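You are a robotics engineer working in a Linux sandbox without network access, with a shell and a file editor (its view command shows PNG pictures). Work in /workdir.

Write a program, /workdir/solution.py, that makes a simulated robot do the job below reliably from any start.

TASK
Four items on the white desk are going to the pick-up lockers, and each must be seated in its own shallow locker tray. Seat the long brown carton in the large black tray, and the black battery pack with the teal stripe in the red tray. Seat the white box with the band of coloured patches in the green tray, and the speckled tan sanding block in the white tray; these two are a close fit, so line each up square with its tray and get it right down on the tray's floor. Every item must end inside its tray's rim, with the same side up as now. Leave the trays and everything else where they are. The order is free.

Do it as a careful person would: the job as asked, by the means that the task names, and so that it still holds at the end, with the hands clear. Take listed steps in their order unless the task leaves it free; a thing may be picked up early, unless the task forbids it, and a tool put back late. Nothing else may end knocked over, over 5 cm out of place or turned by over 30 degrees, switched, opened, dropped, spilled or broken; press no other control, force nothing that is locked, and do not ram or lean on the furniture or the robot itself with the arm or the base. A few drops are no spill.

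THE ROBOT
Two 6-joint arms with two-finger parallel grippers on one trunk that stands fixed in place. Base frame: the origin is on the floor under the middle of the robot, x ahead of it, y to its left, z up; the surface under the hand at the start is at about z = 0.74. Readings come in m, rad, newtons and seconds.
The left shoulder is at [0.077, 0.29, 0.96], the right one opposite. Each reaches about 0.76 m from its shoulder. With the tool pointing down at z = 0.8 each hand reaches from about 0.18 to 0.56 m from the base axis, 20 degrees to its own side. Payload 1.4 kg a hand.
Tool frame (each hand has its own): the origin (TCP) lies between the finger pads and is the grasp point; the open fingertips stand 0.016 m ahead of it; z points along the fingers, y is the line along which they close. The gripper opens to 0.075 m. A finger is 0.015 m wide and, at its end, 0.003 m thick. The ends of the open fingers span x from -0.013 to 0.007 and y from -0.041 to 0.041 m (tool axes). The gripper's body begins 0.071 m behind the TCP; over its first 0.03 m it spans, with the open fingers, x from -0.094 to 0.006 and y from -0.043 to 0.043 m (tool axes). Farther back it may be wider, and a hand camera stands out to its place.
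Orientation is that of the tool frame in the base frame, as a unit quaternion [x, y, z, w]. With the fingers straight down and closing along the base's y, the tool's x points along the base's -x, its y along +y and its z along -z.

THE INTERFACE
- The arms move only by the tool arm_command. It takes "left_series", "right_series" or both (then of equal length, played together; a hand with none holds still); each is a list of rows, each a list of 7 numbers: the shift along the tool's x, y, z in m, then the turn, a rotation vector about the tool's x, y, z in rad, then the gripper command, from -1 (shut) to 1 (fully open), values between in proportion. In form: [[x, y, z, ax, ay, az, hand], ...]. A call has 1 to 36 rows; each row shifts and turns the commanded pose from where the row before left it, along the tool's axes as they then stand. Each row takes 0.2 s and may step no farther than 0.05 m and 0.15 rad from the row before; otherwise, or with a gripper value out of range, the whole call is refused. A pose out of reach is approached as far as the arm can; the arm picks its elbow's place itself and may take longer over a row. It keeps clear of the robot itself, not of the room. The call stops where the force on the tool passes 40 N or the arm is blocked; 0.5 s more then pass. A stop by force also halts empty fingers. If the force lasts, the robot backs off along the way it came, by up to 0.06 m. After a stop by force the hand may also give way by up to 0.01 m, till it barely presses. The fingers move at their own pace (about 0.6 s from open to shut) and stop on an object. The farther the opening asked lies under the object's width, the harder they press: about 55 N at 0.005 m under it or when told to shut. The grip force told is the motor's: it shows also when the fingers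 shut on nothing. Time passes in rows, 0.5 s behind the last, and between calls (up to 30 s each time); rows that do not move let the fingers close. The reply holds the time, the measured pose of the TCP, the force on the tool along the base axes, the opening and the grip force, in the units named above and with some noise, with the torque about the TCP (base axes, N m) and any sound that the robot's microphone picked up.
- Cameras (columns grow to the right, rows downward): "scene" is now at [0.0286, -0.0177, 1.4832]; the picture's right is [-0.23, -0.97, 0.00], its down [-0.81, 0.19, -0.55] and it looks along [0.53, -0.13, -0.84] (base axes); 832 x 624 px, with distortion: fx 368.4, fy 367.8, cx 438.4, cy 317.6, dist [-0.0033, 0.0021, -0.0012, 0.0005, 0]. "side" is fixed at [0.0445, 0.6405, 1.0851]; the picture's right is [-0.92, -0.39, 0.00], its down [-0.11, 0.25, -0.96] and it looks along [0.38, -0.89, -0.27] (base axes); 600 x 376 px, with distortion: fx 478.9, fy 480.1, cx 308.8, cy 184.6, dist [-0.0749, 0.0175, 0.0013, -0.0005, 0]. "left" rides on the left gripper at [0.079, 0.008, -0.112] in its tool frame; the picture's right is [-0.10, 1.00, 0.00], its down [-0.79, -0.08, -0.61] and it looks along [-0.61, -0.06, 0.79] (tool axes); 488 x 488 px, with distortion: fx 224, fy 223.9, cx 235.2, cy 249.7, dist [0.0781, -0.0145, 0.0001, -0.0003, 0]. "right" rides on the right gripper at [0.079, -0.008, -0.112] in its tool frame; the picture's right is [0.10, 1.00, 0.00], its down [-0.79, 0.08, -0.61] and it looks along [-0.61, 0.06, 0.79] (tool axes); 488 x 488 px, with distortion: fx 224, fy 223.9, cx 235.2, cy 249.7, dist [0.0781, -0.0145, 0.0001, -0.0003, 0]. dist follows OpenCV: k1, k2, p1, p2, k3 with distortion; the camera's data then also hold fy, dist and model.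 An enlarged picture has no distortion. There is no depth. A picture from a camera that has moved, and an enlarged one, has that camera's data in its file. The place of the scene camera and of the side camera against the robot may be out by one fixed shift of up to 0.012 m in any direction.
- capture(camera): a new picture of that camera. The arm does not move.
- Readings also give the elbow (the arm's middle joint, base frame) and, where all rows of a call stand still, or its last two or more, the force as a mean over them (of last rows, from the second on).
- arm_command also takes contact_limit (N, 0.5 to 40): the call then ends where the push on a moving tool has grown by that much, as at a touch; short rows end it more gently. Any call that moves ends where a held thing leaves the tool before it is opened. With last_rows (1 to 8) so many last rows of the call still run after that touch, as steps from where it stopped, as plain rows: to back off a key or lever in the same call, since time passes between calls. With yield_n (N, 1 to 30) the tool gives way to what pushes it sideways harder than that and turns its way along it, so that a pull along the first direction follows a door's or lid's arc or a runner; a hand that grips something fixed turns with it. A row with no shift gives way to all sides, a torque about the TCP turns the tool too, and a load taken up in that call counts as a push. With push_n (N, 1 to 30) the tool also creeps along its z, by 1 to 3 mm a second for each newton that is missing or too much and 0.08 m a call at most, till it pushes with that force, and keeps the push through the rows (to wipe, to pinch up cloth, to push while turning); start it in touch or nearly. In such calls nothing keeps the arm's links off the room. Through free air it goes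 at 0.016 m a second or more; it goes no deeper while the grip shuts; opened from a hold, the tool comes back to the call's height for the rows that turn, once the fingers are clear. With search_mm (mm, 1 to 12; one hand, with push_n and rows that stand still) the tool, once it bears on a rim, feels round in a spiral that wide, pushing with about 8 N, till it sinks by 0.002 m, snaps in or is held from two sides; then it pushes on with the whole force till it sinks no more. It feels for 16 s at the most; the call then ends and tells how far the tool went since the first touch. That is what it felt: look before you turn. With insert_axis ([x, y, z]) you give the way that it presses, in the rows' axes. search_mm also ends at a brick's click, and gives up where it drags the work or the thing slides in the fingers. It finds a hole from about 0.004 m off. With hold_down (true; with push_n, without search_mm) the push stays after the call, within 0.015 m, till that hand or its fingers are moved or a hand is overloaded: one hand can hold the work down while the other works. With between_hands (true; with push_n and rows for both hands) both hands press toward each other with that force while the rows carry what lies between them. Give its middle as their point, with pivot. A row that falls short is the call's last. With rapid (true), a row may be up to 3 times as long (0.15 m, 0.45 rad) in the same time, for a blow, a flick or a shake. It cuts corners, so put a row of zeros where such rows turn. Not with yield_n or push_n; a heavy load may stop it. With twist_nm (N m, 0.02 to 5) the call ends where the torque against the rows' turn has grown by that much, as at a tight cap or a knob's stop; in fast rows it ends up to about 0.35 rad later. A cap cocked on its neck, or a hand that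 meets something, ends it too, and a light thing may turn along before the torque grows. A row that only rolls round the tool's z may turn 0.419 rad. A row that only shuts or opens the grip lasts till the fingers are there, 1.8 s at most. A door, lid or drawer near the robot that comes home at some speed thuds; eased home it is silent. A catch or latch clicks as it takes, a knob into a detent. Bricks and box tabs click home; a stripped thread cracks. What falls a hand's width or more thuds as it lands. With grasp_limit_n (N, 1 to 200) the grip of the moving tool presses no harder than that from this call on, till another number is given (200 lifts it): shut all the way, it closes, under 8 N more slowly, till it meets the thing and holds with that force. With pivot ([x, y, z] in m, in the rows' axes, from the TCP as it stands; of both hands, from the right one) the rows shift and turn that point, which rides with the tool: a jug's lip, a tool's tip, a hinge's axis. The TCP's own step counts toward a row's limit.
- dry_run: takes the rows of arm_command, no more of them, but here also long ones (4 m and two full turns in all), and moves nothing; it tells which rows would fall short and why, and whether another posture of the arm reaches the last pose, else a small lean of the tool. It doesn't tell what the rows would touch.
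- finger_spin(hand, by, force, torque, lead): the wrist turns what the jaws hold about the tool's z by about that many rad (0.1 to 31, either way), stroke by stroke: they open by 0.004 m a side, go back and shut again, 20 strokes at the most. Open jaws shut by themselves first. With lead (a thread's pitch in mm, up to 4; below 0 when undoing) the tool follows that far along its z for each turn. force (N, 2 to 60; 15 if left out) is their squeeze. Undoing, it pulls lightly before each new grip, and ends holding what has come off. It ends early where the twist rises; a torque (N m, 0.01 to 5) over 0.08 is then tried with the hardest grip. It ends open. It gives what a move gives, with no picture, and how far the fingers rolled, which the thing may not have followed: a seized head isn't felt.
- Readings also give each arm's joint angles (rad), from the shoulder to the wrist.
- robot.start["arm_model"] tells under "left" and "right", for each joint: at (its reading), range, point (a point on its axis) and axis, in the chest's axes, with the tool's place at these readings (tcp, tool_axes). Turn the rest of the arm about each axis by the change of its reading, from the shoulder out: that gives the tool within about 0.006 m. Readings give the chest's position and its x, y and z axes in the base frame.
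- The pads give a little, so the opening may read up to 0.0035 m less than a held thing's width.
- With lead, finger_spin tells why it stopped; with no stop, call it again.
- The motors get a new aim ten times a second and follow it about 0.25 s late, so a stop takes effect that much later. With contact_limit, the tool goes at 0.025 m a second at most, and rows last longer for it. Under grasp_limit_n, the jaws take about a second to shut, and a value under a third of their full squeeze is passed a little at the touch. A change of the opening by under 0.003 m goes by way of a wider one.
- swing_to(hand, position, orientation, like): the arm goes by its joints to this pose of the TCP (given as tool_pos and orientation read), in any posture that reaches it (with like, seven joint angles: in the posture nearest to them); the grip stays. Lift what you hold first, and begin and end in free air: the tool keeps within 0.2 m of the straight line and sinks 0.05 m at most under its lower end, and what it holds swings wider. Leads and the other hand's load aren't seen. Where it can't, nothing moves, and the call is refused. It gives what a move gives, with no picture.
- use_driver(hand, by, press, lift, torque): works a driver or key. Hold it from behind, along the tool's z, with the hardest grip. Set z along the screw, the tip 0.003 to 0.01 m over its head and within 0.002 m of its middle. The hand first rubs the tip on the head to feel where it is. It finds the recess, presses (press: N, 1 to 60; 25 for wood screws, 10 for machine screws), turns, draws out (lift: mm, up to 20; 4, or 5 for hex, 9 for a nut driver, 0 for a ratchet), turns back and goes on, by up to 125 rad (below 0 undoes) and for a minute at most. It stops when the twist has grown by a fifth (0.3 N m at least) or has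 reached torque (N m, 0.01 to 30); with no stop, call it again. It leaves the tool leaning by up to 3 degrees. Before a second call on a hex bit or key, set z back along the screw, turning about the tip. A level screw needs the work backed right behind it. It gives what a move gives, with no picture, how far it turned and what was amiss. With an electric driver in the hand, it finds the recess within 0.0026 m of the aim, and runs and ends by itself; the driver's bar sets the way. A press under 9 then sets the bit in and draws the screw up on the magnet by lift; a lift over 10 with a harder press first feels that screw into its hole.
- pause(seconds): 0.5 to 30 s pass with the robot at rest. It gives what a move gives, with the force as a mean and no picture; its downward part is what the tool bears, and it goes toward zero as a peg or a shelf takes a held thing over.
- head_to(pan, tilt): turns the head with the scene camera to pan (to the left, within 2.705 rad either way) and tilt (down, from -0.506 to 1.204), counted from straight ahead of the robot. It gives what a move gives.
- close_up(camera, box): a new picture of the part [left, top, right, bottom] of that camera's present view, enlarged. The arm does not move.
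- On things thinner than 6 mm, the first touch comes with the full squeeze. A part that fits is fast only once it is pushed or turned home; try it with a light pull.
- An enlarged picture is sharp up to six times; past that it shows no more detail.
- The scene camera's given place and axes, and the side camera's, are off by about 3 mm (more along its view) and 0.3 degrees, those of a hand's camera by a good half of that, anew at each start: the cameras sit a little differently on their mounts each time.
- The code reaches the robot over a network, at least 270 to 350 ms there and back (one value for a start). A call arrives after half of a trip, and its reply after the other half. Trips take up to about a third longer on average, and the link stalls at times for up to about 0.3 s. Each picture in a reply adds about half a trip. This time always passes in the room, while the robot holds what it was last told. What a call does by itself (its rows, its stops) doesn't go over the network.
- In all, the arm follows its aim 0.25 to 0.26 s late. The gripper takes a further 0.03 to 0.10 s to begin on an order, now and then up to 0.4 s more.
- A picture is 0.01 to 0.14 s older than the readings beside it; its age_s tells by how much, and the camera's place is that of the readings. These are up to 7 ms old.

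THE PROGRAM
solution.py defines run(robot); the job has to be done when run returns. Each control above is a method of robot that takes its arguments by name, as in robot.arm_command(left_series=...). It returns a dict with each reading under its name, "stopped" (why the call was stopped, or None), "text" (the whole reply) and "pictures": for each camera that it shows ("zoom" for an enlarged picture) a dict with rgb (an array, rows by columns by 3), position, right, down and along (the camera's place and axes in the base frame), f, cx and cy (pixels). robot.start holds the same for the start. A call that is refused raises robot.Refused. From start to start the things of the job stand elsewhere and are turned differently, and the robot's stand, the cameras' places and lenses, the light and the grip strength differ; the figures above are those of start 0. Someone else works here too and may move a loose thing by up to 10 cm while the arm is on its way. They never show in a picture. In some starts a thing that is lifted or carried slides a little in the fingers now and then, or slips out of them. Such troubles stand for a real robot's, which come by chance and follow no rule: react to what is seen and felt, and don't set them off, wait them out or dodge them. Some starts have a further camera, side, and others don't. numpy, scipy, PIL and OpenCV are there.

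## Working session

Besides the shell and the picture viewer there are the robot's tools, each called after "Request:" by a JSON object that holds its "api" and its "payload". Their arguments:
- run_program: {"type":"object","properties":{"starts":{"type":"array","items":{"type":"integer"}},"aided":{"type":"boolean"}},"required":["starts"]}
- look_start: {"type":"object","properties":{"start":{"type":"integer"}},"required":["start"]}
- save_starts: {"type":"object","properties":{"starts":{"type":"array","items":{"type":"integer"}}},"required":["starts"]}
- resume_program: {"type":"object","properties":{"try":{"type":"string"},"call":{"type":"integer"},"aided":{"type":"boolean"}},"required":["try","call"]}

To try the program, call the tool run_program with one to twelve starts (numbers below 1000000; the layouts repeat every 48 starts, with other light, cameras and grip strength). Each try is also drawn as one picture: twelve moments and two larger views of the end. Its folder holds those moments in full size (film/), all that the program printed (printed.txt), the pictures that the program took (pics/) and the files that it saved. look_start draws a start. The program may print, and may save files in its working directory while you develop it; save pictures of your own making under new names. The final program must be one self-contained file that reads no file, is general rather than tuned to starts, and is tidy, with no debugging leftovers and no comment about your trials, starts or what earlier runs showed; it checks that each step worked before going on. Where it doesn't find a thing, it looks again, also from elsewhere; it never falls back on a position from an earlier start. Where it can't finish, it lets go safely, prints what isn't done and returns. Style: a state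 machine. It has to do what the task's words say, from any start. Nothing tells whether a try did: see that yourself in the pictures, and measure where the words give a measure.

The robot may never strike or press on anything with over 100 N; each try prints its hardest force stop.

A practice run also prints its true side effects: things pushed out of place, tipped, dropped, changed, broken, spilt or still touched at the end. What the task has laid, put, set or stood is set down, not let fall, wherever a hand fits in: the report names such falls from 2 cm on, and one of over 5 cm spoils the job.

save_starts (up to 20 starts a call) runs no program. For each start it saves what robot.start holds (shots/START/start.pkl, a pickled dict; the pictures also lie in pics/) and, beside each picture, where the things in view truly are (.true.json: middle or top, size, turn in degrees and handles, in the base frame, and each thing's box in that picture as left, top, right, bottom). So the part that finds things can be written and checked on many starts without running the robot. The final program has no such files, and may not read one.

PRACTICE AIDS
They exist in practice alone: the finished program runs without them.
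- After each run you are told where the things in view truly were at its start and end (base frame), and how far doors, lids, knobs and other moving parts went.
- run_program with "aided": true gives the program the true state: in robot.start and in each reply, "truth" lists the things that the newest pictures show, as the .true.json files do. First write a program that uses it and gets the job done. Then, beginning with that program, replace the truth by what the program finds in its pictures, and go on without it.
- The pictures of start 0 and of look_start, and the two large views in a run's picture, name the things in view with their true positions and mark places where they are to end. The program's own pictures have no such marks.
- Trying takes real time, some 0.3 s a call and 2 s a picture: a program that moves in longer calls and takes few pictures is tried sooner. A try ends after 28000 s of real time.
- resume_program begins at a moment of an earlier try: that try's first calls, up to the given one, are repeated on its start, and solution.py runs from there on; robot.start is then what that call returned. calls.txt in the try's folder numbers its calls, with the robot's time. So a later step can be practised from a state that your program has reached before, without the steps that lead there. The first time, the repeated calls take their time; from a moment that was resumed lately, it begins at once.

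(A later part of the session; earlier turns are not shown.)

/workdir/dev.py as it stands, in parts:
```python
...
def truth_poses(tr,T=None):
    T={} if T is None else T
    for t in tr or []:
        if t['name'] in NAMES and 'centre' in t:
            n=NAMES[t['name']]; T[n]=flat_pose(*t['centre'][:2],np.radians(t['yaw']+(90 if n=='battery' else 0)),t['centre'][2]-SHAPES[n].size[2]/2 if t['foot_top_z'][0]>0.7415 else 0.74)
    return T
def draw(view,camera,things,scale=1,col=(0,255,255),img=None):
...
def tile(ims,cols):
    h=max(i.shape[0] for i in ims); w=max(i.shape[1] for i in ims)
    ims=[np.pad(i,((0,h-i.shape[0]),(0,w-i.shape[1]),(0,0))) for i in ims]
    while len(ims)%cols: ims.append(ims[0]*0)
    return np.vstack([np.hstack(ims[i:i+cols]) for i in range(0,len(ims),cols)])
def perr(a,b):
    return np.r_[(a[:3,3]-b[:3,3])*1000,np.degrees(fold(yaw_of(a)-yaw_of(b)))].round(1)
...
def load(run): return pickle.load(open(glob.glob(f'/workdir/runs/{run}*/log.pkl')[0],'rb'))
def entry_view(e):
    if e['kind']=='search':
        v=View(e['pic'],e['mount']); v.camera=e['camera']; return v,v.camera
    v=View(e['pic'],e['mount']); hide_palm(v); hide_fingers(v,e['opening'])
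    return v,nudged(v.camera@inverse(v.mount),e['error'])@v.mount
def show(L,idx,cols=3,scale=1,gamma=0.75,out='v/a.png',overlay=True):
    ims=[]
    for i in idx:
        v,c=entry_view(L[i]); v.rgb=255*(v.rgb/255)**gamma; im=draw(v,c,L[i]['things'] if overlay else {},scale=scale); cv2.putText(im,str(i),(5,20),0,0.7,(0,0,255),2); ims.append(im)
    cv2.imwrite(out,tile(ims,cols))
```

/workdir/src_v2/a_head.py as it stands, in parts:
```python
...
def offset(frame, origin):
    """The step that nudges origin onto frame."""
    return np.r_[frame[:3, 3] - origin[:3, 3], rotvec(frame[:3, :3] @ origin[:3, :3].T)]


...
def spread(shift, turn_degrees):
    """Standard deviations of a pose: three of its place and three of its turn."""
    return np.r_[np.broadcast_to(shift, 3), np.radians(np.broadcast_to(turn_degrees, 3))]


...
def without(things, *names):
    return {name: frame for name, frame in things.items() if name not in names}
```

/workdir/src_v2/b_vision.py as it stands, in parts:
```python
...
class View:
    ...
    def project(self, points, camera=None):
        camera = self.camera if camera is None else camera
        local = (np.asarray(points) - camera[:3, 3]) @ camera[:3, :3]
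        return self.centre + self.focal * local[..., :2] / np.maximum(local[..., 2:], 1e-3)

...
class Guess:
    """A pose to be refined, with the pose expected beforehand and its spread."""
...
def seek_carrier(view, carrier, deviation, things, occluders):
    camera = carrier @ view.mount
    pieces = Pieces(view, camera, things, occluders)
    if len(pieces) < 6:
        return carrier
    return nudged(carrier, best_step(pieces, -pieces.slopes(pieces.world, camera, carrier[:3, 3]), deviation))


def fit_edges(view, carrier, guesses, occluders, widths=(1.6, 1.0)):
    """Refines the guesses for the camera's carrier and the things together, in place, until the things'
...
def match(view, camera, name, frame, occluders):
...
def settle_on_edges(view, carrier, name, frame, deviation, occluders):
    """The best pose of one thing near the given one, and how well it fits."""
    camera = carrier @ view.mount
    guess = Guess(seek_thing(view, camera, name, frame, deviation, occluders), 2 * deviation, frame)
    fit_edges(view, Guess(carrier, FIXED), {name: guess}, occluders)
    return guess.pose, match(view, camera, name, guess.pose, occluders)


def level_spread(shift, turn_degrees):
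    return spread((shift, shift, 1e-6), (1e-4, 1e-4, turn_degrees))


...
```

```bash
cd /workdir && for s in 3 5; do grep -v "mv " runs/009_start$s/out.txt | sed -n '/approach battery/,$p' | cut -c1-230 | sed 's/lag \[[^]]*\] //'; done; grep -B1 -A1 "q=0.00" runs/009_start0/out.txt | cut -c1-200; grep "look#1 " runs/009_start3/out.txt
```

```text
[168 t=290] approach battery
   look#33 q=0.71 err [-11.3  -4.4   7.4]mm [-0.8 -5.3 -1.1]d reay:0.66/65 blay:0.71/84 caon:0.73/66 bary:0.79/69
      F [-4.0, 0.4, 0.8] w 0.075
   plan battery left lean 55 along -30 z 31 skew 7 spare 47 cost 9.7 
[174 t=308] descend battery
   look#34 q=0.69 err [-9.9 -3.4  7.9]mm [-0.7 -5.3 -0.9]d reay:0.73/106 blay:0.67/55 caon:0.75/45 bary:0.66/69
      F [0.7, 0.7, 1.4] w 0.075
   look#35 q=0.75 err [-10.7  -3.9   7.5]mm [-0.7 -5.3 -1. ]d reay:0.77/72 blay:0.79/35 caon:0.79/10 bary:0.75/42
      F [0.1, 0.7, 1.5] w 0.075
[195 t=337] grasp battery
   width 0.0574 39.7
[197 t=340] lift battery
   look#36 q=0.75 err [-10.3  -6.2   5.5]mm [-1.  -5.2 -1.4]d reay:0.75/70 blay:0.80/36 caon:0.83/14
      F [4.3, -0.5, -4.5] w 0.057 hold [-30.5  -1.   29.7] d [-0.3 -1.  -0.2]mm [ 0.4 -0.6  0.2]d
[200 t=343] carry battery
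[207 t=355] align battery
   look#37 q=0.55 err [-15.5  -3.1  11.8]mm [ 0.4 -4.6 -0.9]d reay:0.59/84
      F [-7.3, 2.8, -0.9] w 0.0569 hold [-30.5  -0.9  29.3] d [-0.   0.1 -0.3]mm [ 0.5 -0.9  0.7]d | in tray [ -9.7 -10.8  39.8] yaw -1.3 h [38.6 37.3 34.2 33. ] true-mine [-1.7 -0.9 -0.7]
   look#38 q=0.52 err [-16.2  -5.3  12.1]mm [-0.1 -4.6 -1.2]d reay:0.56/70
      F [1.3, -0.2, -1.6] w 0.0567 hold [-30.9  -0.8  29.3] d [-0.4  0.1  0. ]mm [ 0.2 -0.7  0.3]d | in tray [ 0.3 -3.5 25.2] yaw -0.6 h [22.  21.2 21.2 20.4] true-mine [-1.8 -1.1 -0.2]
   look#39 q=0.54 err [-16.2  -5.   11.8]mm [-0.  -4.7 -1.2]d reay:0.59/60
      F [4.4, -1.3, -4.7] w 0.0567 hold [-30.3  -0.9  29.5] d [ 0.6 -0.1  0.2]mm [ 0.  -0.5  0. ]d | in tray [-2.7  0.8 25.3] yaw 0.2 h [21.8 21.9 20.7 20.8] true-mine [-1.9 -0.9 -0.3]
[223 t=374] lower battery
   look#40 q=0.61 err [-15.7  -4.   12.5]mm [-0.4 -4.7 -1. ]d reay:0.66/60
      F [-3.7, 0.2, -1.4] w 0.0565 hold [-30.6  -0.8  29.5] d [-0.3  0.1 -0. ]mm [-0.2 -0.3  0.4]d | in tray [ 1.8  1.3 14.5] yaw -0.1 h [10.3 10.4 10.6 10.7] true-mine [-1.7 -1.3  0.5]
   look#41 q=0.65 err [-15.1  -3.5  12.8]mm [-0.7 -4.9 -1.2]d reay:0.71/55
      F [-3.0, 1.5, 1.2] w 0.0565 hold [-30.   -0.6  29.6] d [0.6 0.2 0.1]mm [ 0.1 -0.3  0.2]d | in tray [-0.4 -0.4  4. ] yaw -0.7 h [ 0.1 -0.2  0.2 -0.2] true-mine [-1.6 -0.6  0. ]
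[230 t=384] release battery
   KEY 231 left hand out of reach, approached as far as the arm can row 1 (row 1: the arm can't take that pose from this posture; short by 0.0 m and 0.07 rad)
[235 t=393] inspect battery
   look#42 q=0.65 err [-21.4  -2.9  14.7]mm [-0.4 -4.4 -2.2]d reay:0.36/12 bary:0.77/54
      F [1.5, 0.0, -0.3] w 0.0745 | in tray [-0.1  2.1  5.5] yaw -0.4 h [1.6 1.4 1.5 1.3] true-mine [ 0.6  1.4 -1.5]
[239 t=397] survey 
   KEY 240 left hand out of reach, approached as far as the arm can row 1 (row 1: the arm is stretched; short by 0.033 m and 0.035 rad)
[240 t=398] recover battery
[242 t=401] withdraw battery
[247 t=408] survey 
   search#43 gray:0.63 reay:0.69 blay:0.53 caon:0.74 bary:0.73 sack:0.61 whay:0.74 whox:0.77
   seated ['battery', 'carton', 'sanding block', 'white box'] unseen [] hard {'sanding block'}
[250 t=416] choose 
END calls 250 t 416.5 cpu 37.738287525
[185 t=322] approach battery
   look#32 q=0.54 err [-10.4  -8.1 -14.2]mm [-0.8  4.1 -0.4]d reay:0.37/17 bary:0.62/69
      F [-10.7, -2.2, 0.1] w 0.075
   plan battery right lean 55 along -30 z 39 skew 10 spare 14 cost 13.0 
[192 t=342] descend battery
   look#33 q=0.52 err [-10.3  -5.9 -14.1]mm [-0.7  4.1 -0.5]d reay:0.34/18 bary:0.61/69
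      F [-8.2, -1.2, 0.6] w 0.075
   look#34 q=0.51 err [ -8.3  -7.  -14.5]mm [-0.6  4.1 -0.6]d reay:0.32/31 bary:0.60/42
      F [-8.1, -2.0, 1.1] w 0.075
[210 t=370] grasp battery
   width 0.0591 40.8
[213 t=374] lift battery
   look#35 q=0.36 err [ -8.5  -7.  -16.6]mm [-0.4  4.3 -0.6]d reay:0.22/35 MISSING {'red tray'}
      F [1.6, 0.2, -2.8] w 0.0584 hold [-31.1  -0.2  42.3] d [-1.2 -0.2  3.3]mm [-4.   0.1  0.2]d
[217 t=379] carry battery
[223 t=390] align battery
   look#36 q=0.48 err [ -5.7  -3.8 -16.6]mm [-1.3  4.1 -0.5]d reay:0.53/74 blay:0.44/20
      F [4.0, 2.1, -5.0] w 0.058 hold [-30.9  -0.   42.2] d [ 0.1  0.1 -0.1]mm [-0.9 -1.4 -0.5]d | in tray [ 4.3  3.2 35. ] yaw 1.1 h [31.7 32.2 29.7 30.2] true-mine [-1.4  1.1  0. ]
   look#37 q=0.52 err [ -5.1  -5.  -15.2]mm [-1.   4.2 -0.3]d reay:0.54/59 blay:0.48/31
      F [-2.9, -1.3, -0.7] w 0.058 hold [-31.3   0.1  42.2] d [-0.3  0.1 -0. ]mm [-0.1 -1.  -0.5]d | in tray [-3.8 -1.8 25. ] yaw 0.4 h [21.9 22.3 19.8 20.2] true-mine [-1.3  1.4 -0. ]
   look#38 q=0.53 err [ -4.5  -5.8 -15.8]mm [-0.8  4.1 -0.3]d reay:0.57/60 blay:0.49/31
      F [-0.5, 0.3, -2.4] w 0.058 hold [-31.5   0.3  42.2] d [-0.2  0.2  0.1]mm [-0.4 -0.6 -0.4]d | in tray [-2.4 -0.5 23.1] yaw 0.5 h [19.6 20.1 18.  18.5] true-mine [-0.9  1.6 -0. ]
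   look#39 q=0.51 err [ -4.6  -5.9 -16.6]mm [-0.8  4.  -0.3]d reay:0.53/58 blay:0.49/31
      F [-1.5, -0.6, -5.6] w 0.058 hold [-31.7   0.2  42.2] d [-0.2 -0.  -0. ]mm [ 0.  -0.5 -0.5]d | in tray [-2.5 -0.5 23.3] yaw 0.4 h [20.2 20.  18.6 18.4] true-mine [-1.1  0.4  0.7]
[253 t=427] lower battery
   look#40 q=0.52 err [ -4.4  -4.9 -15.9]mm [-0.8  3.6 -0.3]d reay:0.56/60 blay:0.53/34
      F [-3.2, -1.7, 0.3] w 0.0577 hold [-32.    0.3  42.1] d [-0.3  0.  -0.1]mm [-0.1 -0.6 -0. ]d | in tray [-1.6  0.6  3.5] yaw -0.2 h [ 0.2  0.  -1.  -1.2] true-mine [-1.6  0.4  0.5]
[256 t=432] release battery
[261 t=441] inspect battery
   look#41 q=0.68 err [ -2.   -5.9 -15.3]mm [-0.6  3.7 -1.4]d bary:0.79/32
      F [1.1, -0.1, -2.3] w 0.0747 | in tray [-1.7  0.7  4. ] yaw 0.1 h [-0.  -0.2  0.1 -0. ] true-mine [-0.8  1.2  0. ]
[264 t=443] survey 
   search#42 gray:0.55 reay:0.68 blay:0.55 caon:0.75 bary:0.71 sack:0.77 whay:0.68 whox:0.87
   seated ['battery', 'carton', 'sanding block', 'white box'] unseen [] hard set()
[267 t=452] choose 
END calls 267 t 451.7 cpu 38.180890312
        mv 3 [ 0.  0. 22.] miss [ -5.5  -4.8 -18.3]mm [-1.2  1.8 -0.1]d sag [ 0.   0.3 -0.8  0.1  0.   0.3] F [0.1, 2.3, -4.5]
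   look#35 q=0.00 err [-7.8 -2.   0. ]mm [ 1.1 -1.1 -0.1]d 
      lag [ 9.   7.  27.8] F [0.1, 2.3, -4.5] w 0.0559 hold [-12.1   0.5  34. ] d [2.4 0.5 1.3]mm [ 0.8 -0.3 -0.1]d
   look#1 q=0.64 err [-14.1 -10.4  12.7]mm [-1.  -3.4 -1.8]d reay:0.79/54 caon:0.72/31 bary:0.72/87 sack:0.24/62 whox:0.50/62 MISSING {'sanding block'}
```

```bash
cd /workdir && python - <<'EOF'
from dev import *
M=pickle.load(open('runs/009_start3/moves.pkl','rb'))
for m in M:
    if m['t']>352: print(round(m['t']),len(m['path']),'tgt',m['path'][-1].round(2),'q1',m['q1'].round(2),'c1',m['c1'].round(2))
r=pickle.load(open('shots/3/start.pkl','rb')); print(r['arm_model']['left']['range'],r['arm_model']['left']['at'])
L=load('009_start3'); show(L,[1,2,37,42],cols=2); L=load('009_start5'); show(L,[34,35],cols=2,out='v/b.png')
cv2.imwrite('v/a.png',np.vstack([cv2.imread('v/a.png'),cv2.imread('v/b.png')]))
EOF
```

```text
355 10 tgt [-0.38  1.25  0.79  0.25 -0.36  0.24] q1 [-0.39  1.25  0.79  0.29 -0.38  0.24] c1 [-0.39  1.24  0.76  0.23 -0.39  0.24]
358 4 tgt [-0.38  1.28  0.81  0.17 -0.36  0.23] q1 [-0.38  1.28  0.81  0.18 -0.37  0.23] c1 [-0.38  1.27  0.79  0.11 -0.37  0.22]
361 1 tgt [-0.38  1.28  0.81  0.17 -0.36  0.23] q1 [-0.38  1.28  0.81  0.17 -0.36  0.22] c1 [-0.38  1.27  0.8   0.11 -0.37  0.22]
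364 1 tgt [-0.38  1.28  0.81  0.17 -0.36  0.23] q1 [-0.38  1.28  0.82  0.17 -0.36  0.22] c1 [-0.38  1.26  0.8   0.11 -0.37  0.23]
367 1 tgt [-0.38  1.27  0.85  0.14 -0.35  0.22] q1 [-0.38  1.27  0.85  0.14 -0.35  0.22] c1 [-0.38  1.24  0.83  0.08 -0.35  0.23]
369 2 tgt [-0.38  1.27  0.85  0.14 -0.35  0.22] q1 [-0.38  1.27  0.85  0.14 -0.35  0.23] c1 [-0.38  1.23  0.83  0.08 -0.35  0.23]
374 2 tgt [-0.38  1.27  0.85  0.14 -0.35  0.22] q1 [-0.38  1.26  0.86  0.14 -0.35  0.22] c1 [-0.38  1.22  0.83  0.08 -0.36  0.22]
378 6 tgt [-0.38  1.31  0.85  0.07 -0.35  0.22] q1 [-0.38  1.3   0.85  0.09 -0.35  0.22] c1 [-0.38  1.29  0.83  0.02 -0.37  0.21]
384 4 tgt [-0.38  1.32  0.86  0.06 -0.35  0.22] q1 [-0.38  1.31  0.86  0.07 -0.35  0.21] c1 [-0.38  1.31  0.84  0.01 -0.36  0.21]
393 8 tgt [-0.38  1.18  0.82  0.25 -0.35  0.22] q1 [-0.38  1.37  0.3   0.51 -0.35  0.22] c1 [-0.38  1.15  0.79  0.21 -0.37  0.22]
408 2 tgt [-0.38  1.3   0.47  0.48 -0.35  0.22] q1 [-0.38  1.24  0.51  0.45 -0.35  0.22] c1 [-0.38  1.24  0.52  0.43 -0.36  0.22]
416 32 tgt [ 0.   -0.9   2.12  1.13  0.   -0.  ] q1 [-0.11 -0.89  2.09  1.15  0.09 -0.09] c1 [ 0.   -0.92  2.14  1.11 -0.01 -0.  ]
[[-2.58309, 3.01942], [-1.53589, 2.05949], [0.0, 0.0], [0.03491, 3.05433], [-1.53589, 1.53589], [0.03491, 3.10669], [-2.05949, 2.05949]] [0.34174, 0.32166, 0.0, 1.5783, 1.25489, 1.56765, 0.33842]Traceback (most recent call last):
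  File "<stdin>", line 7, in <module>
    return _nx.concatenate(arrs, 0, dtype=dtype, casting=casting)
           ~~~~~~~~~~~~~~~^^^^^^^^^^^^^^^^^^^^^^^^^^^^^^^^^^^^^^^
ValueError: all the input array dimensions except for the concatenation axis must match exactly, but along dimension 1, the array at index 0 has size 1664 and the array at index 1 has size 976
```

View /workdir/v/a.png

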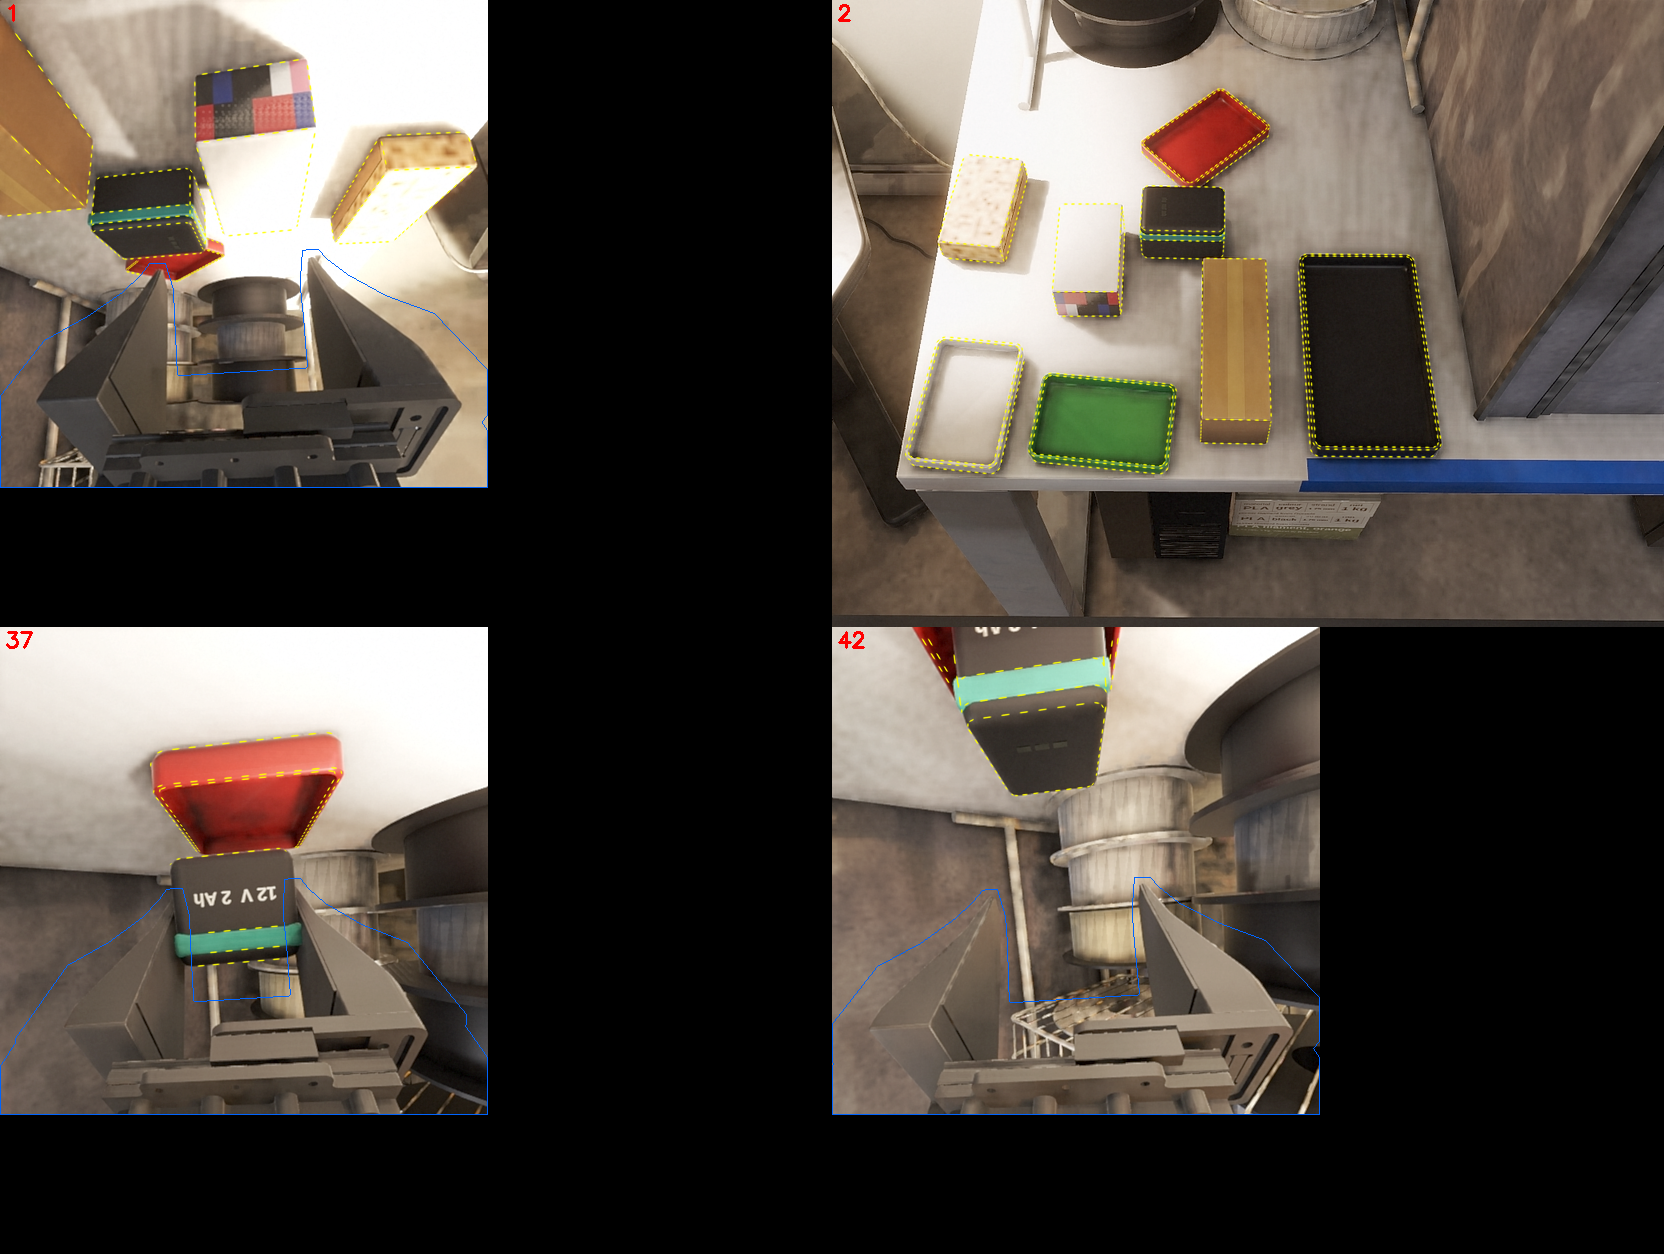

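```bash
cd /workdir && sed -n '/^\[223 /,$p' runs/009_start3/out.txt | cut -c1-200 | grep -v "look#\|search" ; grep -A3 "release battery" runs/009_start{0,5,12}/out.txt | cut -c1-200; python - <<'EOF'
from dev import *
M=pickle.load(open('runs/009_start3/moves.pkl','rb'))
for m in M:
    if 380<m['t']<410: print(round(m['t']),'q0',m['q0'].round(3),'c0',m['c0'].round(3),'q1',m['q1'].round(3),'c1',m['c1'].round(3))
EOF
```

```text
[223 t=374] lower battery
        mv 6 [  1.1  -2.1 -22.7] miss [ 1.4 -1.3 10.7]mm [-0.1 -0.3 -0.1]d sag [-0.1 -1.9 -1.2 -2.9 -0.7 -0. ] F [-3.7, 0.2, -1.4]
      lag [15.6 -7.1 23.2] F [-3.7, 0.2, -1.4] w 0.0565 hold [-30.6  -0.8  29.5] d [-0.3  0.1 -0. ]mm [-0.2 -0.3  0.4]d | in tray [ 1.8  1.3 14.5] yaw -0.1 h [10.3 10.4 10.6 10.7] true-mine [-1.7 -1.3
        mv 4 [ -2.1   0.3 -13.4] miss [-0.6 -0.6  2.8]mm [ 0.   0.1 -0. ]d sag [-0.1 -1.  -1.2 -2.9 -0.8 -0. ] F [-3.0, 1.5, 1.2]
      lag [12.7 -6.  16.3] F [-3.0, 1.5, 1.2] w 0.0565 hold [-30.   -0.6  29.6] d [0.6 0.2 0.1]mm [ 0.1 -0.3  0.2]d | in tray [-0.4 -0.4  4. ] yaw -0.7 h [ 0.1 -0.2  0.2 -0.2] true-mine [-1.6 -0.6  0.
[230 t=384] release battery
   KEY 231 left hand out of reach, approached as far as the arm can row 1 (row 1: the arm can't take that pose from this posture; short by 0.0 m and 0.07 rad)
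        mv 8 [ 0.  0. 75.] miss [ 24.8 -10.3  39.8]mm [-1.4 -2.9 -0.1]d sag [-0.1 -1.  -1.2 -2.9 -0.8 -0. ] F [0.8, -0.8, 0.0]
[235 t=393] inspect battery
      lag [-6.2  0.4 15. ] F [1.5, 0.0, -0.3] w 0.0745 | in tray [-0.1  2.1  5.5] yaw -0.4 h [1.6 1.4 1.5 1.3] true-mine [ 0.6  1.4 -1.5]
[239 t=397] survey 
   KEY 240 left hand out of reach, approached as far as the arm can row 1 (row 1: the arm is stretched; short by 0.033 m and 0.035 rad)
[240 t=398] recover battery
[242 t=401] withdraw battery
        mv 2 [-4.2  2.1 10. ] miss [ 4.1 -1.9 29.1]mm [-1.2 -2.8 -0.1]d sag [-0.1 -2.9  2.2 -2.5 -0.8 -0. ] F [-12.0, 4.6, -0.8]
[247 t=408] survey 
        mv 32 [-454.6  300.2  175.4] miss [-0.2 -6.9  5.5]mm [ 0.1 -0.2  0.8]d sag [-0.1 -0.7  0.9 -1.3 -0.8 -0. ] F [0.0, -1.0, 0.4]
   seated ['battery', 'carton', 'sanding block', 'white box'] unseen [] hard {'sanding block'}
[250 t=416] choose 
END calls 250 t 416.5 cpu 37.738287525
runs/009_start0/out.txt:[203 t=332] release battery
runs/009_start0/out.txt-        mv 8 [ 0.  0. 75.] miss [ 8.5  2.4 14.5]mm [ 1.  -3.  -0.3]d sag [ 0.2 -0.8 -0.7 -1.5 -0.7  0.2] F [-0.8, -0.7, -2.7]
runs/009_start0/out.txt-[207 t=340] inspect battery
runs/009_start0/out.txt-   look#39 q=0.66 err [-7.4 -5.5  4.3]mm [ 1.  -1.4  0.1]d bary:0.76/32
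--
runs/009_start5/out.txt:[256 t=432] release battery
runs/009_start5/out.txt-        mv 8 [ 0.  0. 75.] miss [ 6.5  2.1 14.3]mm [ 0.9 -2.5 -0.1]d sag [-0.  -0.6 -1.  -1.3 -0.1  0. ] F [-0.2, -0.1, -2.9]
runs/009_start5/out.txt-[261 t=441] inspect battery
runs/009_start5/out.txt-   look#41 q=0.68 err [ -2.   -5.9 -15.3]mm [-0.6  3.7 -1.4]d bary:0.79/32
--
runs/009_start12/out.txt:[286 t=478] release battery
runs/009_start12/out.txt-        mv 8 [ 0.  0. 75.] miss [ 6.3 -2.4 10.6]mm [-1.3 -1.4  0.1]d sag [ 0.2 -1.2 -1.  -0.8  0.2  0.3] F [1.8, -1.1, -1.9]
runs/009_start12/out.txt-[290 t=485] inspect battery
runs/009_start12/out.txt-   look#46 q=0.65 err [-12.8   3.    3.8]mm [ 0.6 -0.3 -3.6]d reay:0.62/91 bary:0.93/21
--
runs/009_start12/out.txt:[334 t=559] release battery
runs/009_start12/out.txt-        mv 8 [ 0.  0. 75.] miss [ 6.7  2.4 13.2]mm [ 0.7 -1.7 -0.1]d sag [-0.2 -0.7 -1.3 -0.5  0.  -0. ] F [0.4, 0.2, -1.4]
runs/009_start12/out.txt-[339 t=567] inspect battery
runs/009_start12/out.txt-   look#56 q=0.71 err [-10.6  -6.   -7.4]mm [1.5 2.6 1.8]d reay:0.75/13 bary:0.77/45
384 q0 [-0.381  1.297  0.846  0.091 -0.352  0.218] c0 [-0.378  1.291  0.831  0.016 -0.367  0.213] q1 [-0.383  1.311  0.858  0.072 -0.349  0.214] c1 [-0.381  1.311  0.845  0.008 -0.362  0.21 ]
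393 q0 [-0.381  1.313  0.852  0.081 -0.352  0.219] c0 [-0.382  1.296  0.831  0.031 -0.366  0.219] q1 [-0.381  1.375  0.301  0.514 -0.354  0.217] c1 [-0.382  1.15   0.788  0.207 -0.366  0.219]
408 q0 [-0.382  1.398  0.312  0.544 -0.351  0.217] c0 [-0.384  1.351  0.343  0.506 -0.364  0.216] q1 [-0.382  1.24   0.51   0.451 -0.352  0.218] c1 [-0.382  1.238  0.519  0.433 -0.365  0.217]
```

```bash
cd /workdir && sed -n 226,236p runs/009_start3/calls.txt; cat > solution.py <<'EOF'
import numpy as np
def run(robot):
    def show(tag,r):
        print(tag,r['t'],r['left_tool_pos'],r['left_orientation'],'q',r['left_joint angles'],'w',r['left_grip_width'],'F',r['left_wrist_force'],[ (k,r[k]) for k in r if 'reach' in k])
    show('start',robot.start)
    g=2*0.065/0.075-1
    r=robot.arm_command(left_series=[[0,0,0,0,0,0,g]]); show('open',r); print(r['text'][:700])
    show('pause',robot.pause(seconds=1.0))
    show('zero',robot.arm_command(left_series=[[0,0,0,0,0,0,g]]))
    show('zero',robot.arm_command(left_series=[[0,0,0,0,0,0,g]]))
    show('full',robot.arm_command(left_series=[[0,0,0,0,0,0,1]]))
    for i in range(3): show('back2',robot.arm_command(left_series=[[0,0,-0.002,0,0,0,1]]))
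    show('pause',robot.pause(seconds=1.0))
EOF
```

```text
226 378.7 s close_up
227 380.8 s arm_command
228 382.2 s pause
229 383.6 s pause
230 384.0 s close_up
231 386.0 s arm_command
232 387.4 s pause
233 389.9 s arm_command
234 391.3 s pause
235 392.6 s pause
236 394.0 s arm_command
```

Request:
{"api": "resume_program", "payload": {"try": "009_start3", "call": 230}}

```text
start 3: the program ran to its end; ended at 397 s after 9 calls; force stops 0; side effects: none; picture: runs/010_start3/film.png
truly, at the start (base frame, m): small carton middle [0.413, -0.04, 0.766], turned -1.0 degrees; scrap tray top [0.42, -0.16, 0.744], turned 0.0 degrees; box of colour swatches middle [0.51, 0.095, 0.762], turned 0.0 degrees; pass tray top [0.348, 0.074, 0.744], turned 85.0 degrees; sanding block middle [0.576, 0.206, 0.755], turned -6.0 degrees; bearing tray top [0.366, 0.196, 0.744], turned 175.0 degrees; battery pack middle [0.552, 0.007, 0.765], turned 179.0 degrees; reject tray top [0.673, -0.016, 0.744], turned 133.0 degrees; left tent flap middle [0.361, -0.527, 1.138], turned to 0.0 degrees (shut 0.0, open 88.0); bearing tray middle [0.366, 0.196, 0.748], turned 175.0 degrees; pass tray middle [0.348, 0.074, 0.748], turned 85.0 degrees; left tent hem middle [0.361, -0.528, 0.78], turned to 0.0 degrees (shut 0.0, open 88.0); printed feather ornament middle [0.467, 0.377, 0.804], turned -30.0 degrees; computer mouse middle [0.515, 0.45, 0.763], turned -65.0 degrees; hair spray can cap middle [0.485, 0.55, 0.963], turned -82.0 degrees; scrap tray middle [0.42, -0.16, 0.75], turned 0.0 degrees
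truly, at the end (base frame, m): small carton middle [0.42, -0.162, 0.77], turned 0.0 degrees; scrap tray top [0.42, -0.16, 0.744], turned 0.0 degrees; box of colour swatches middle [0.349, 0.073, 0.766], turned -96.0 degrees; pass tray top [0.349, 0.073, 0.744], turned 84.0 degrees; sanding block middle [0.363, 0.193, 0.759], turned -3.0 degrees; bearing tray top [0.364, 0.191, 0.744], turned 176.0 degrees; battery pack middle [0.671, -0.015, 0.769], turned -139.0 degrees; reject tray top [0.673, -0.016, 0.744], turned 133.0 degrees; reject tray middle [0.673, -0.016, 0.748], turned 133.0 degrees; filament spool middle [0.885, 0.067, 0.773], turned 18.0 degrees; filament spool middle [0.886, 0.067, 0.839], turned -132.0 degrees; filament spool middle [0.885, 0.067, 0.905], turned 59.0 degrees; left tent flap middle [0.361, -0.527, 1.138], turned to 0.0 degrees (shut 0.0, open 88.0); filament spool middle [0.899, -0.136, 0.773], turned -32.0 degrees; filament spool middle [0.902, -0.136, 0.839], turned -74.0 degrees; scrap tray middle [0.42, -0.16, 0.75], turned 0.0 degrees
truly, parts that move: left tent flap turns from 0 (shut) to 88 (open) degrees: 0 at the start, 0 to 0 on the way, 0 at the end; left tent hem turns from 0 (shut) to 88 (open) degrees: 0 at the start, 0 to 0 on the way, 0 at the end; computer tower power button slides from 0 (shut) to 3 (open) mm: -0 at the start, -0 to -0 on the way, -0 at the end
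start 384.0 [0.6616, 0.0062, 0.7606] [0.333, 0.825, -0.192, 0.414] q [0.382, 1.312, 0.0, 0.857, 0.073, 1.218, -0.215] w 0.0565 F [-3.5, 1.0, 0.1] []
open 385.9 [0.6612, 0.0069, 0.7606] [0.335, 0.825, -0.192, 0.412] q [0.382, 1.312, 0.0, 0.852, 0.082, 1.22, -0.22] w 0.0646 F [-4.8, 1.0, 0.7] [('left hand out of reach, approached as far as the arm can', "row 1 (row 1: the arm can't take that pose from this posture; short by 0.0 m and 0.07 rad)")]
t: 385.9
left_tool_pos: [0.6612, 0.0069, 0.7606]
left_orientation: [0.335, 0.825, -0.192, 0.412]
left_wrist_force: [-4.8, 1.0, 0.7]
left_mean force: [-5.82, 2.08, 1.06]
left_ft_torque: [0.0, -0.04, -0.02]
left_grip_width: 0.0646
left_grip_force: 0.1
left_joint angles: [0.382, 1.312, 0.0, 0.852, 0.082, 1.22, -0.22]
left_elbow: [0.315, 0.1981, 1.027]
left hand out of reach, approached as far as the arm can: row 1 (row 1: the arm can't take that pose from this posture; short by 0.0 m and 0.07 rad)
right_tool_pos: [0.2209, -0.301, 1.0663]
right_orientation: [0.004, 0.92, -0.004, 0.392]
right_wrist_force: [-0.5, -0.1, -0.3]
right_mean force: [-0.24, 0.04, -0.31]
right_ft_torque: [-0.02, 0.01, 0.0
pause 387.8 [0.6612, 0.0062, 0.7611] [0.336, 0.825, -0.192, 0.412] q [0.382, 1.311, 0.0, 0.853, 0.08, 1.22, -0.22] w 0.0646 F [4.5, -2.4, -1.7] []
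zero 388.9 [0.6612, 0.0067, 0.7607] [0.335, 0.825, -0.192, 0.412] q [0.382, 1.311, 0.0, 0.853, 0.08, 1.22, -0.22] w 0.0646 F [-2.6, 2.1, 0.1] []
zero 389.9 [0.6613, 0.0067, 0.7607] [0.335, 0.825, -0.192, 0.412] q [0.382, 1.311, 0.0, 0.853, 0.08, 1.22, -0.22] w 0.0646 F [-2.1, 0.9, -0.4] []
full 391.2 [0.6617, 0.0065, 0.7612] [0.335, 0.825, -0.192, 0.413] q [0.38, 1.311, 0.0, 0.853, 0.077, 1.218, -0.218] w 0.0745 F [-1.6, 0.8, 0.5] []
back2 392.3 [0.674, 0.0016, 0.7803] [0.334, 0.824, -0.193, 0.415] q [0.382, 1.363, 0.0, 0.67, 0.204, 1.218, -0.216] w 0.0745 F [-6.7, 2.6, 1.2] []
back2 393.4 [0.672, 0.0025, 0.7774] [0.334, 0.825, -0.192, 0.412] q [0.38, 1.356, 0.0, 0.691, 0.195, 1.218, -0.218] w 0.0745 F [5.8, -2.3, -2.0] []
back2 394.5 [0.6695, 0.0042, 0.7733] [0.334, 0.828, -0.192, 0.408] q [0.38, 1.351, 0.0, 0.714, 0.188, 1.218, -0.218] w 0.0745 F [3.7, -1.2, -0.7] []
pause 396.4 [0.6695, 0.0043, 0.7733] [0.334, 0.828, -0.192, 0.408] q [0.38, 1.351, 0.0, 0.714, 0.188, 1.218, -0.218] w 0.0745 F [4.1, -1.5, -1.2] []
```

View /workdir/v/b.png

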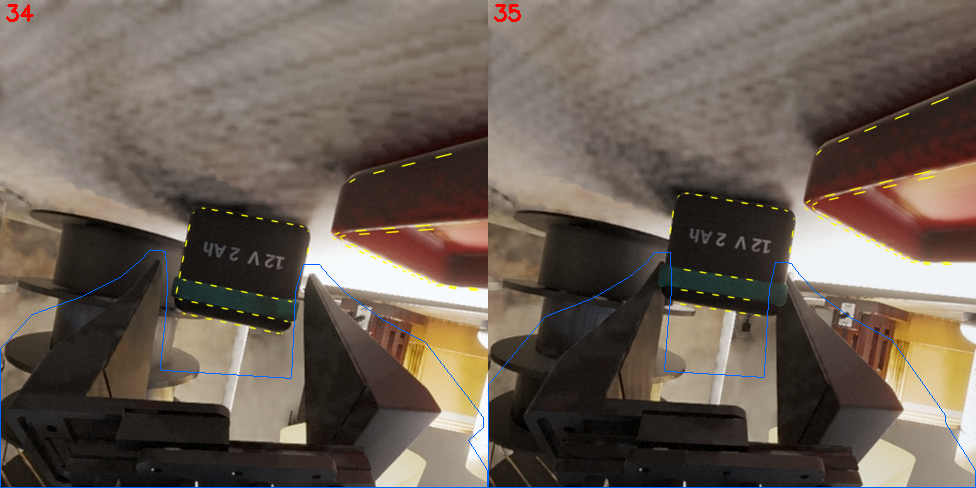

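```bash
cd /workdir && cat > g1.py <<'EOF'
from dev import *
for run in ('009_start0','009_start3','009_start5','009_start12','007'):
    L=load(run); e=L[0]; v,c=entry_view(e); T=truth_poses(e['truth'])
    for x in L[1:6]: 
        for k,f in truth_poses(x['truth']).items(): T.setdefault(k,f)
    def res(th):
        ks=[k for k in th if k in T]; E=np.array([perr(th[k],T[k])[:2] for k in ks]); P=np.array([T[k][:2,3] for k in ks])
        P=P-P.mean(0); E=E-E.mean(0); w=np.sum(P[:,0]*E[:,1]-P[:,1]*E[:,0])/np.sum(P**2); E=E-w*np.c_[-P[:,1],P[:,0]]
        return np.abs(E).max().round(1),np.sqrt((E**2).mean()).round(2)
    th=e['things']; sc=lambda cam,th: np.mean([match(v,cam,k,f,th).edges for k,f in th.items()]).round(3)
    cam=Guess(v.camera,spread((1e-6,1e-6,0.008),1e-4)); g={k:Guess(f,level_spread(0.01,2)) for k,f in th.items()}
    t0=time.time(); fit_edges(v,cam,g,{},(1.6,1.0,1.0,1.0)); th2={k:x.pose for k,x in g.items()}; t1=time.time()-t0
    c2=Guess(seek_carrier(v,v.camera,spread(.006,.3),T,{}),spread(.01,.4),v.camera); fit_edges(v,c2,{k:Guess(f,level_spread(.0004,.3)) for k,f in T.items()},{},(1.6,1,1))
    print(run,'dz',((cam.pose-v.camera)[2,3]*1000).round(1),'true',(offset(c2.pose,v.camera)[:3]*1000).round(1),res(th),res(th2),sc(v.camera,th),sc(cam.pose,th2),round(t1,2))
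EOF
python g1.py
```

```text
009_start0 dz -4.1 true [10.  -1.8 -2.6] (np.float64(2.0), np.float64(0.92)) (np.float64(0.9), np.float64(0.36)) 0.663 0.664 0.24
009_start3 dz -0.1 true [ 7.2 -4.8  0. ] (np.float64(0.5), np.float64(0.27)) (np.float64(0.5), np.float64(0.24)) 0.655 0.653 0.17
009_start5 dz 3.7 true [ 5.  -6.9  4.9] (np.float64(2.2), np.float64(0.8)) (np.float64(0.9), np.float64(0.43)) 0.668 0.677 0.17
009_start12 dz 2.4 true [ 7.2 -5.3  1.7] (np.float64(1.0), np.float64(0.37)) (np.float64(1.8), np.float64(0.71)) 0.635 0.637 0.17Traceback (most recent call last):
  File "/workdir/g1.py", line 3, in <module>
    L=load(run); e=L[0]; v,c=entry_view(e); T=truth_poses(e['truth'])
  File "/workdir/dev.py", line 35, in load
    def load(run): return pickle.load(open(glob.glob(f'/workdir/runs/{run}*/log.pkl')[0],'rb'))
                                           ~~~~~~~~~~~~~~~~~~~~~~~~~~~~~~~~~~~~~~~~~~^^^
IndexError: list index out of range
```

```bash
cd /workdir && python - <<'EOF'
from dev import *
L=load('009_start12'); e=L[10]; v,c=entry_view(e); n='white box'; ot=without(e['things'],n)
k,kf=settle_on_edges(v,c,n,e['before'][n],level_spread(.004,2),ot)
print(kf,match(v,c,n,e['things'][n],ot))
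v.rgb=255*(v.rgb/255)**1.2
p=v.project(k[:3,3]).astype(int)*4
ims=[draw(v,c,{**ot,n:f},scale=4)[p[1]-330:p[1]+230,p[0]-220:p[0]+220] for f in (k,e['things'][n])]
cv2.imwrite('v/a.png',tile(ims,2))
EOF
```

```text
Match(edges=0.754298847629599, colour=1.0, count=56.58823529411765) Match(edges=0.8344299816064739, colour=1.0, count=56.58823529411765)
```

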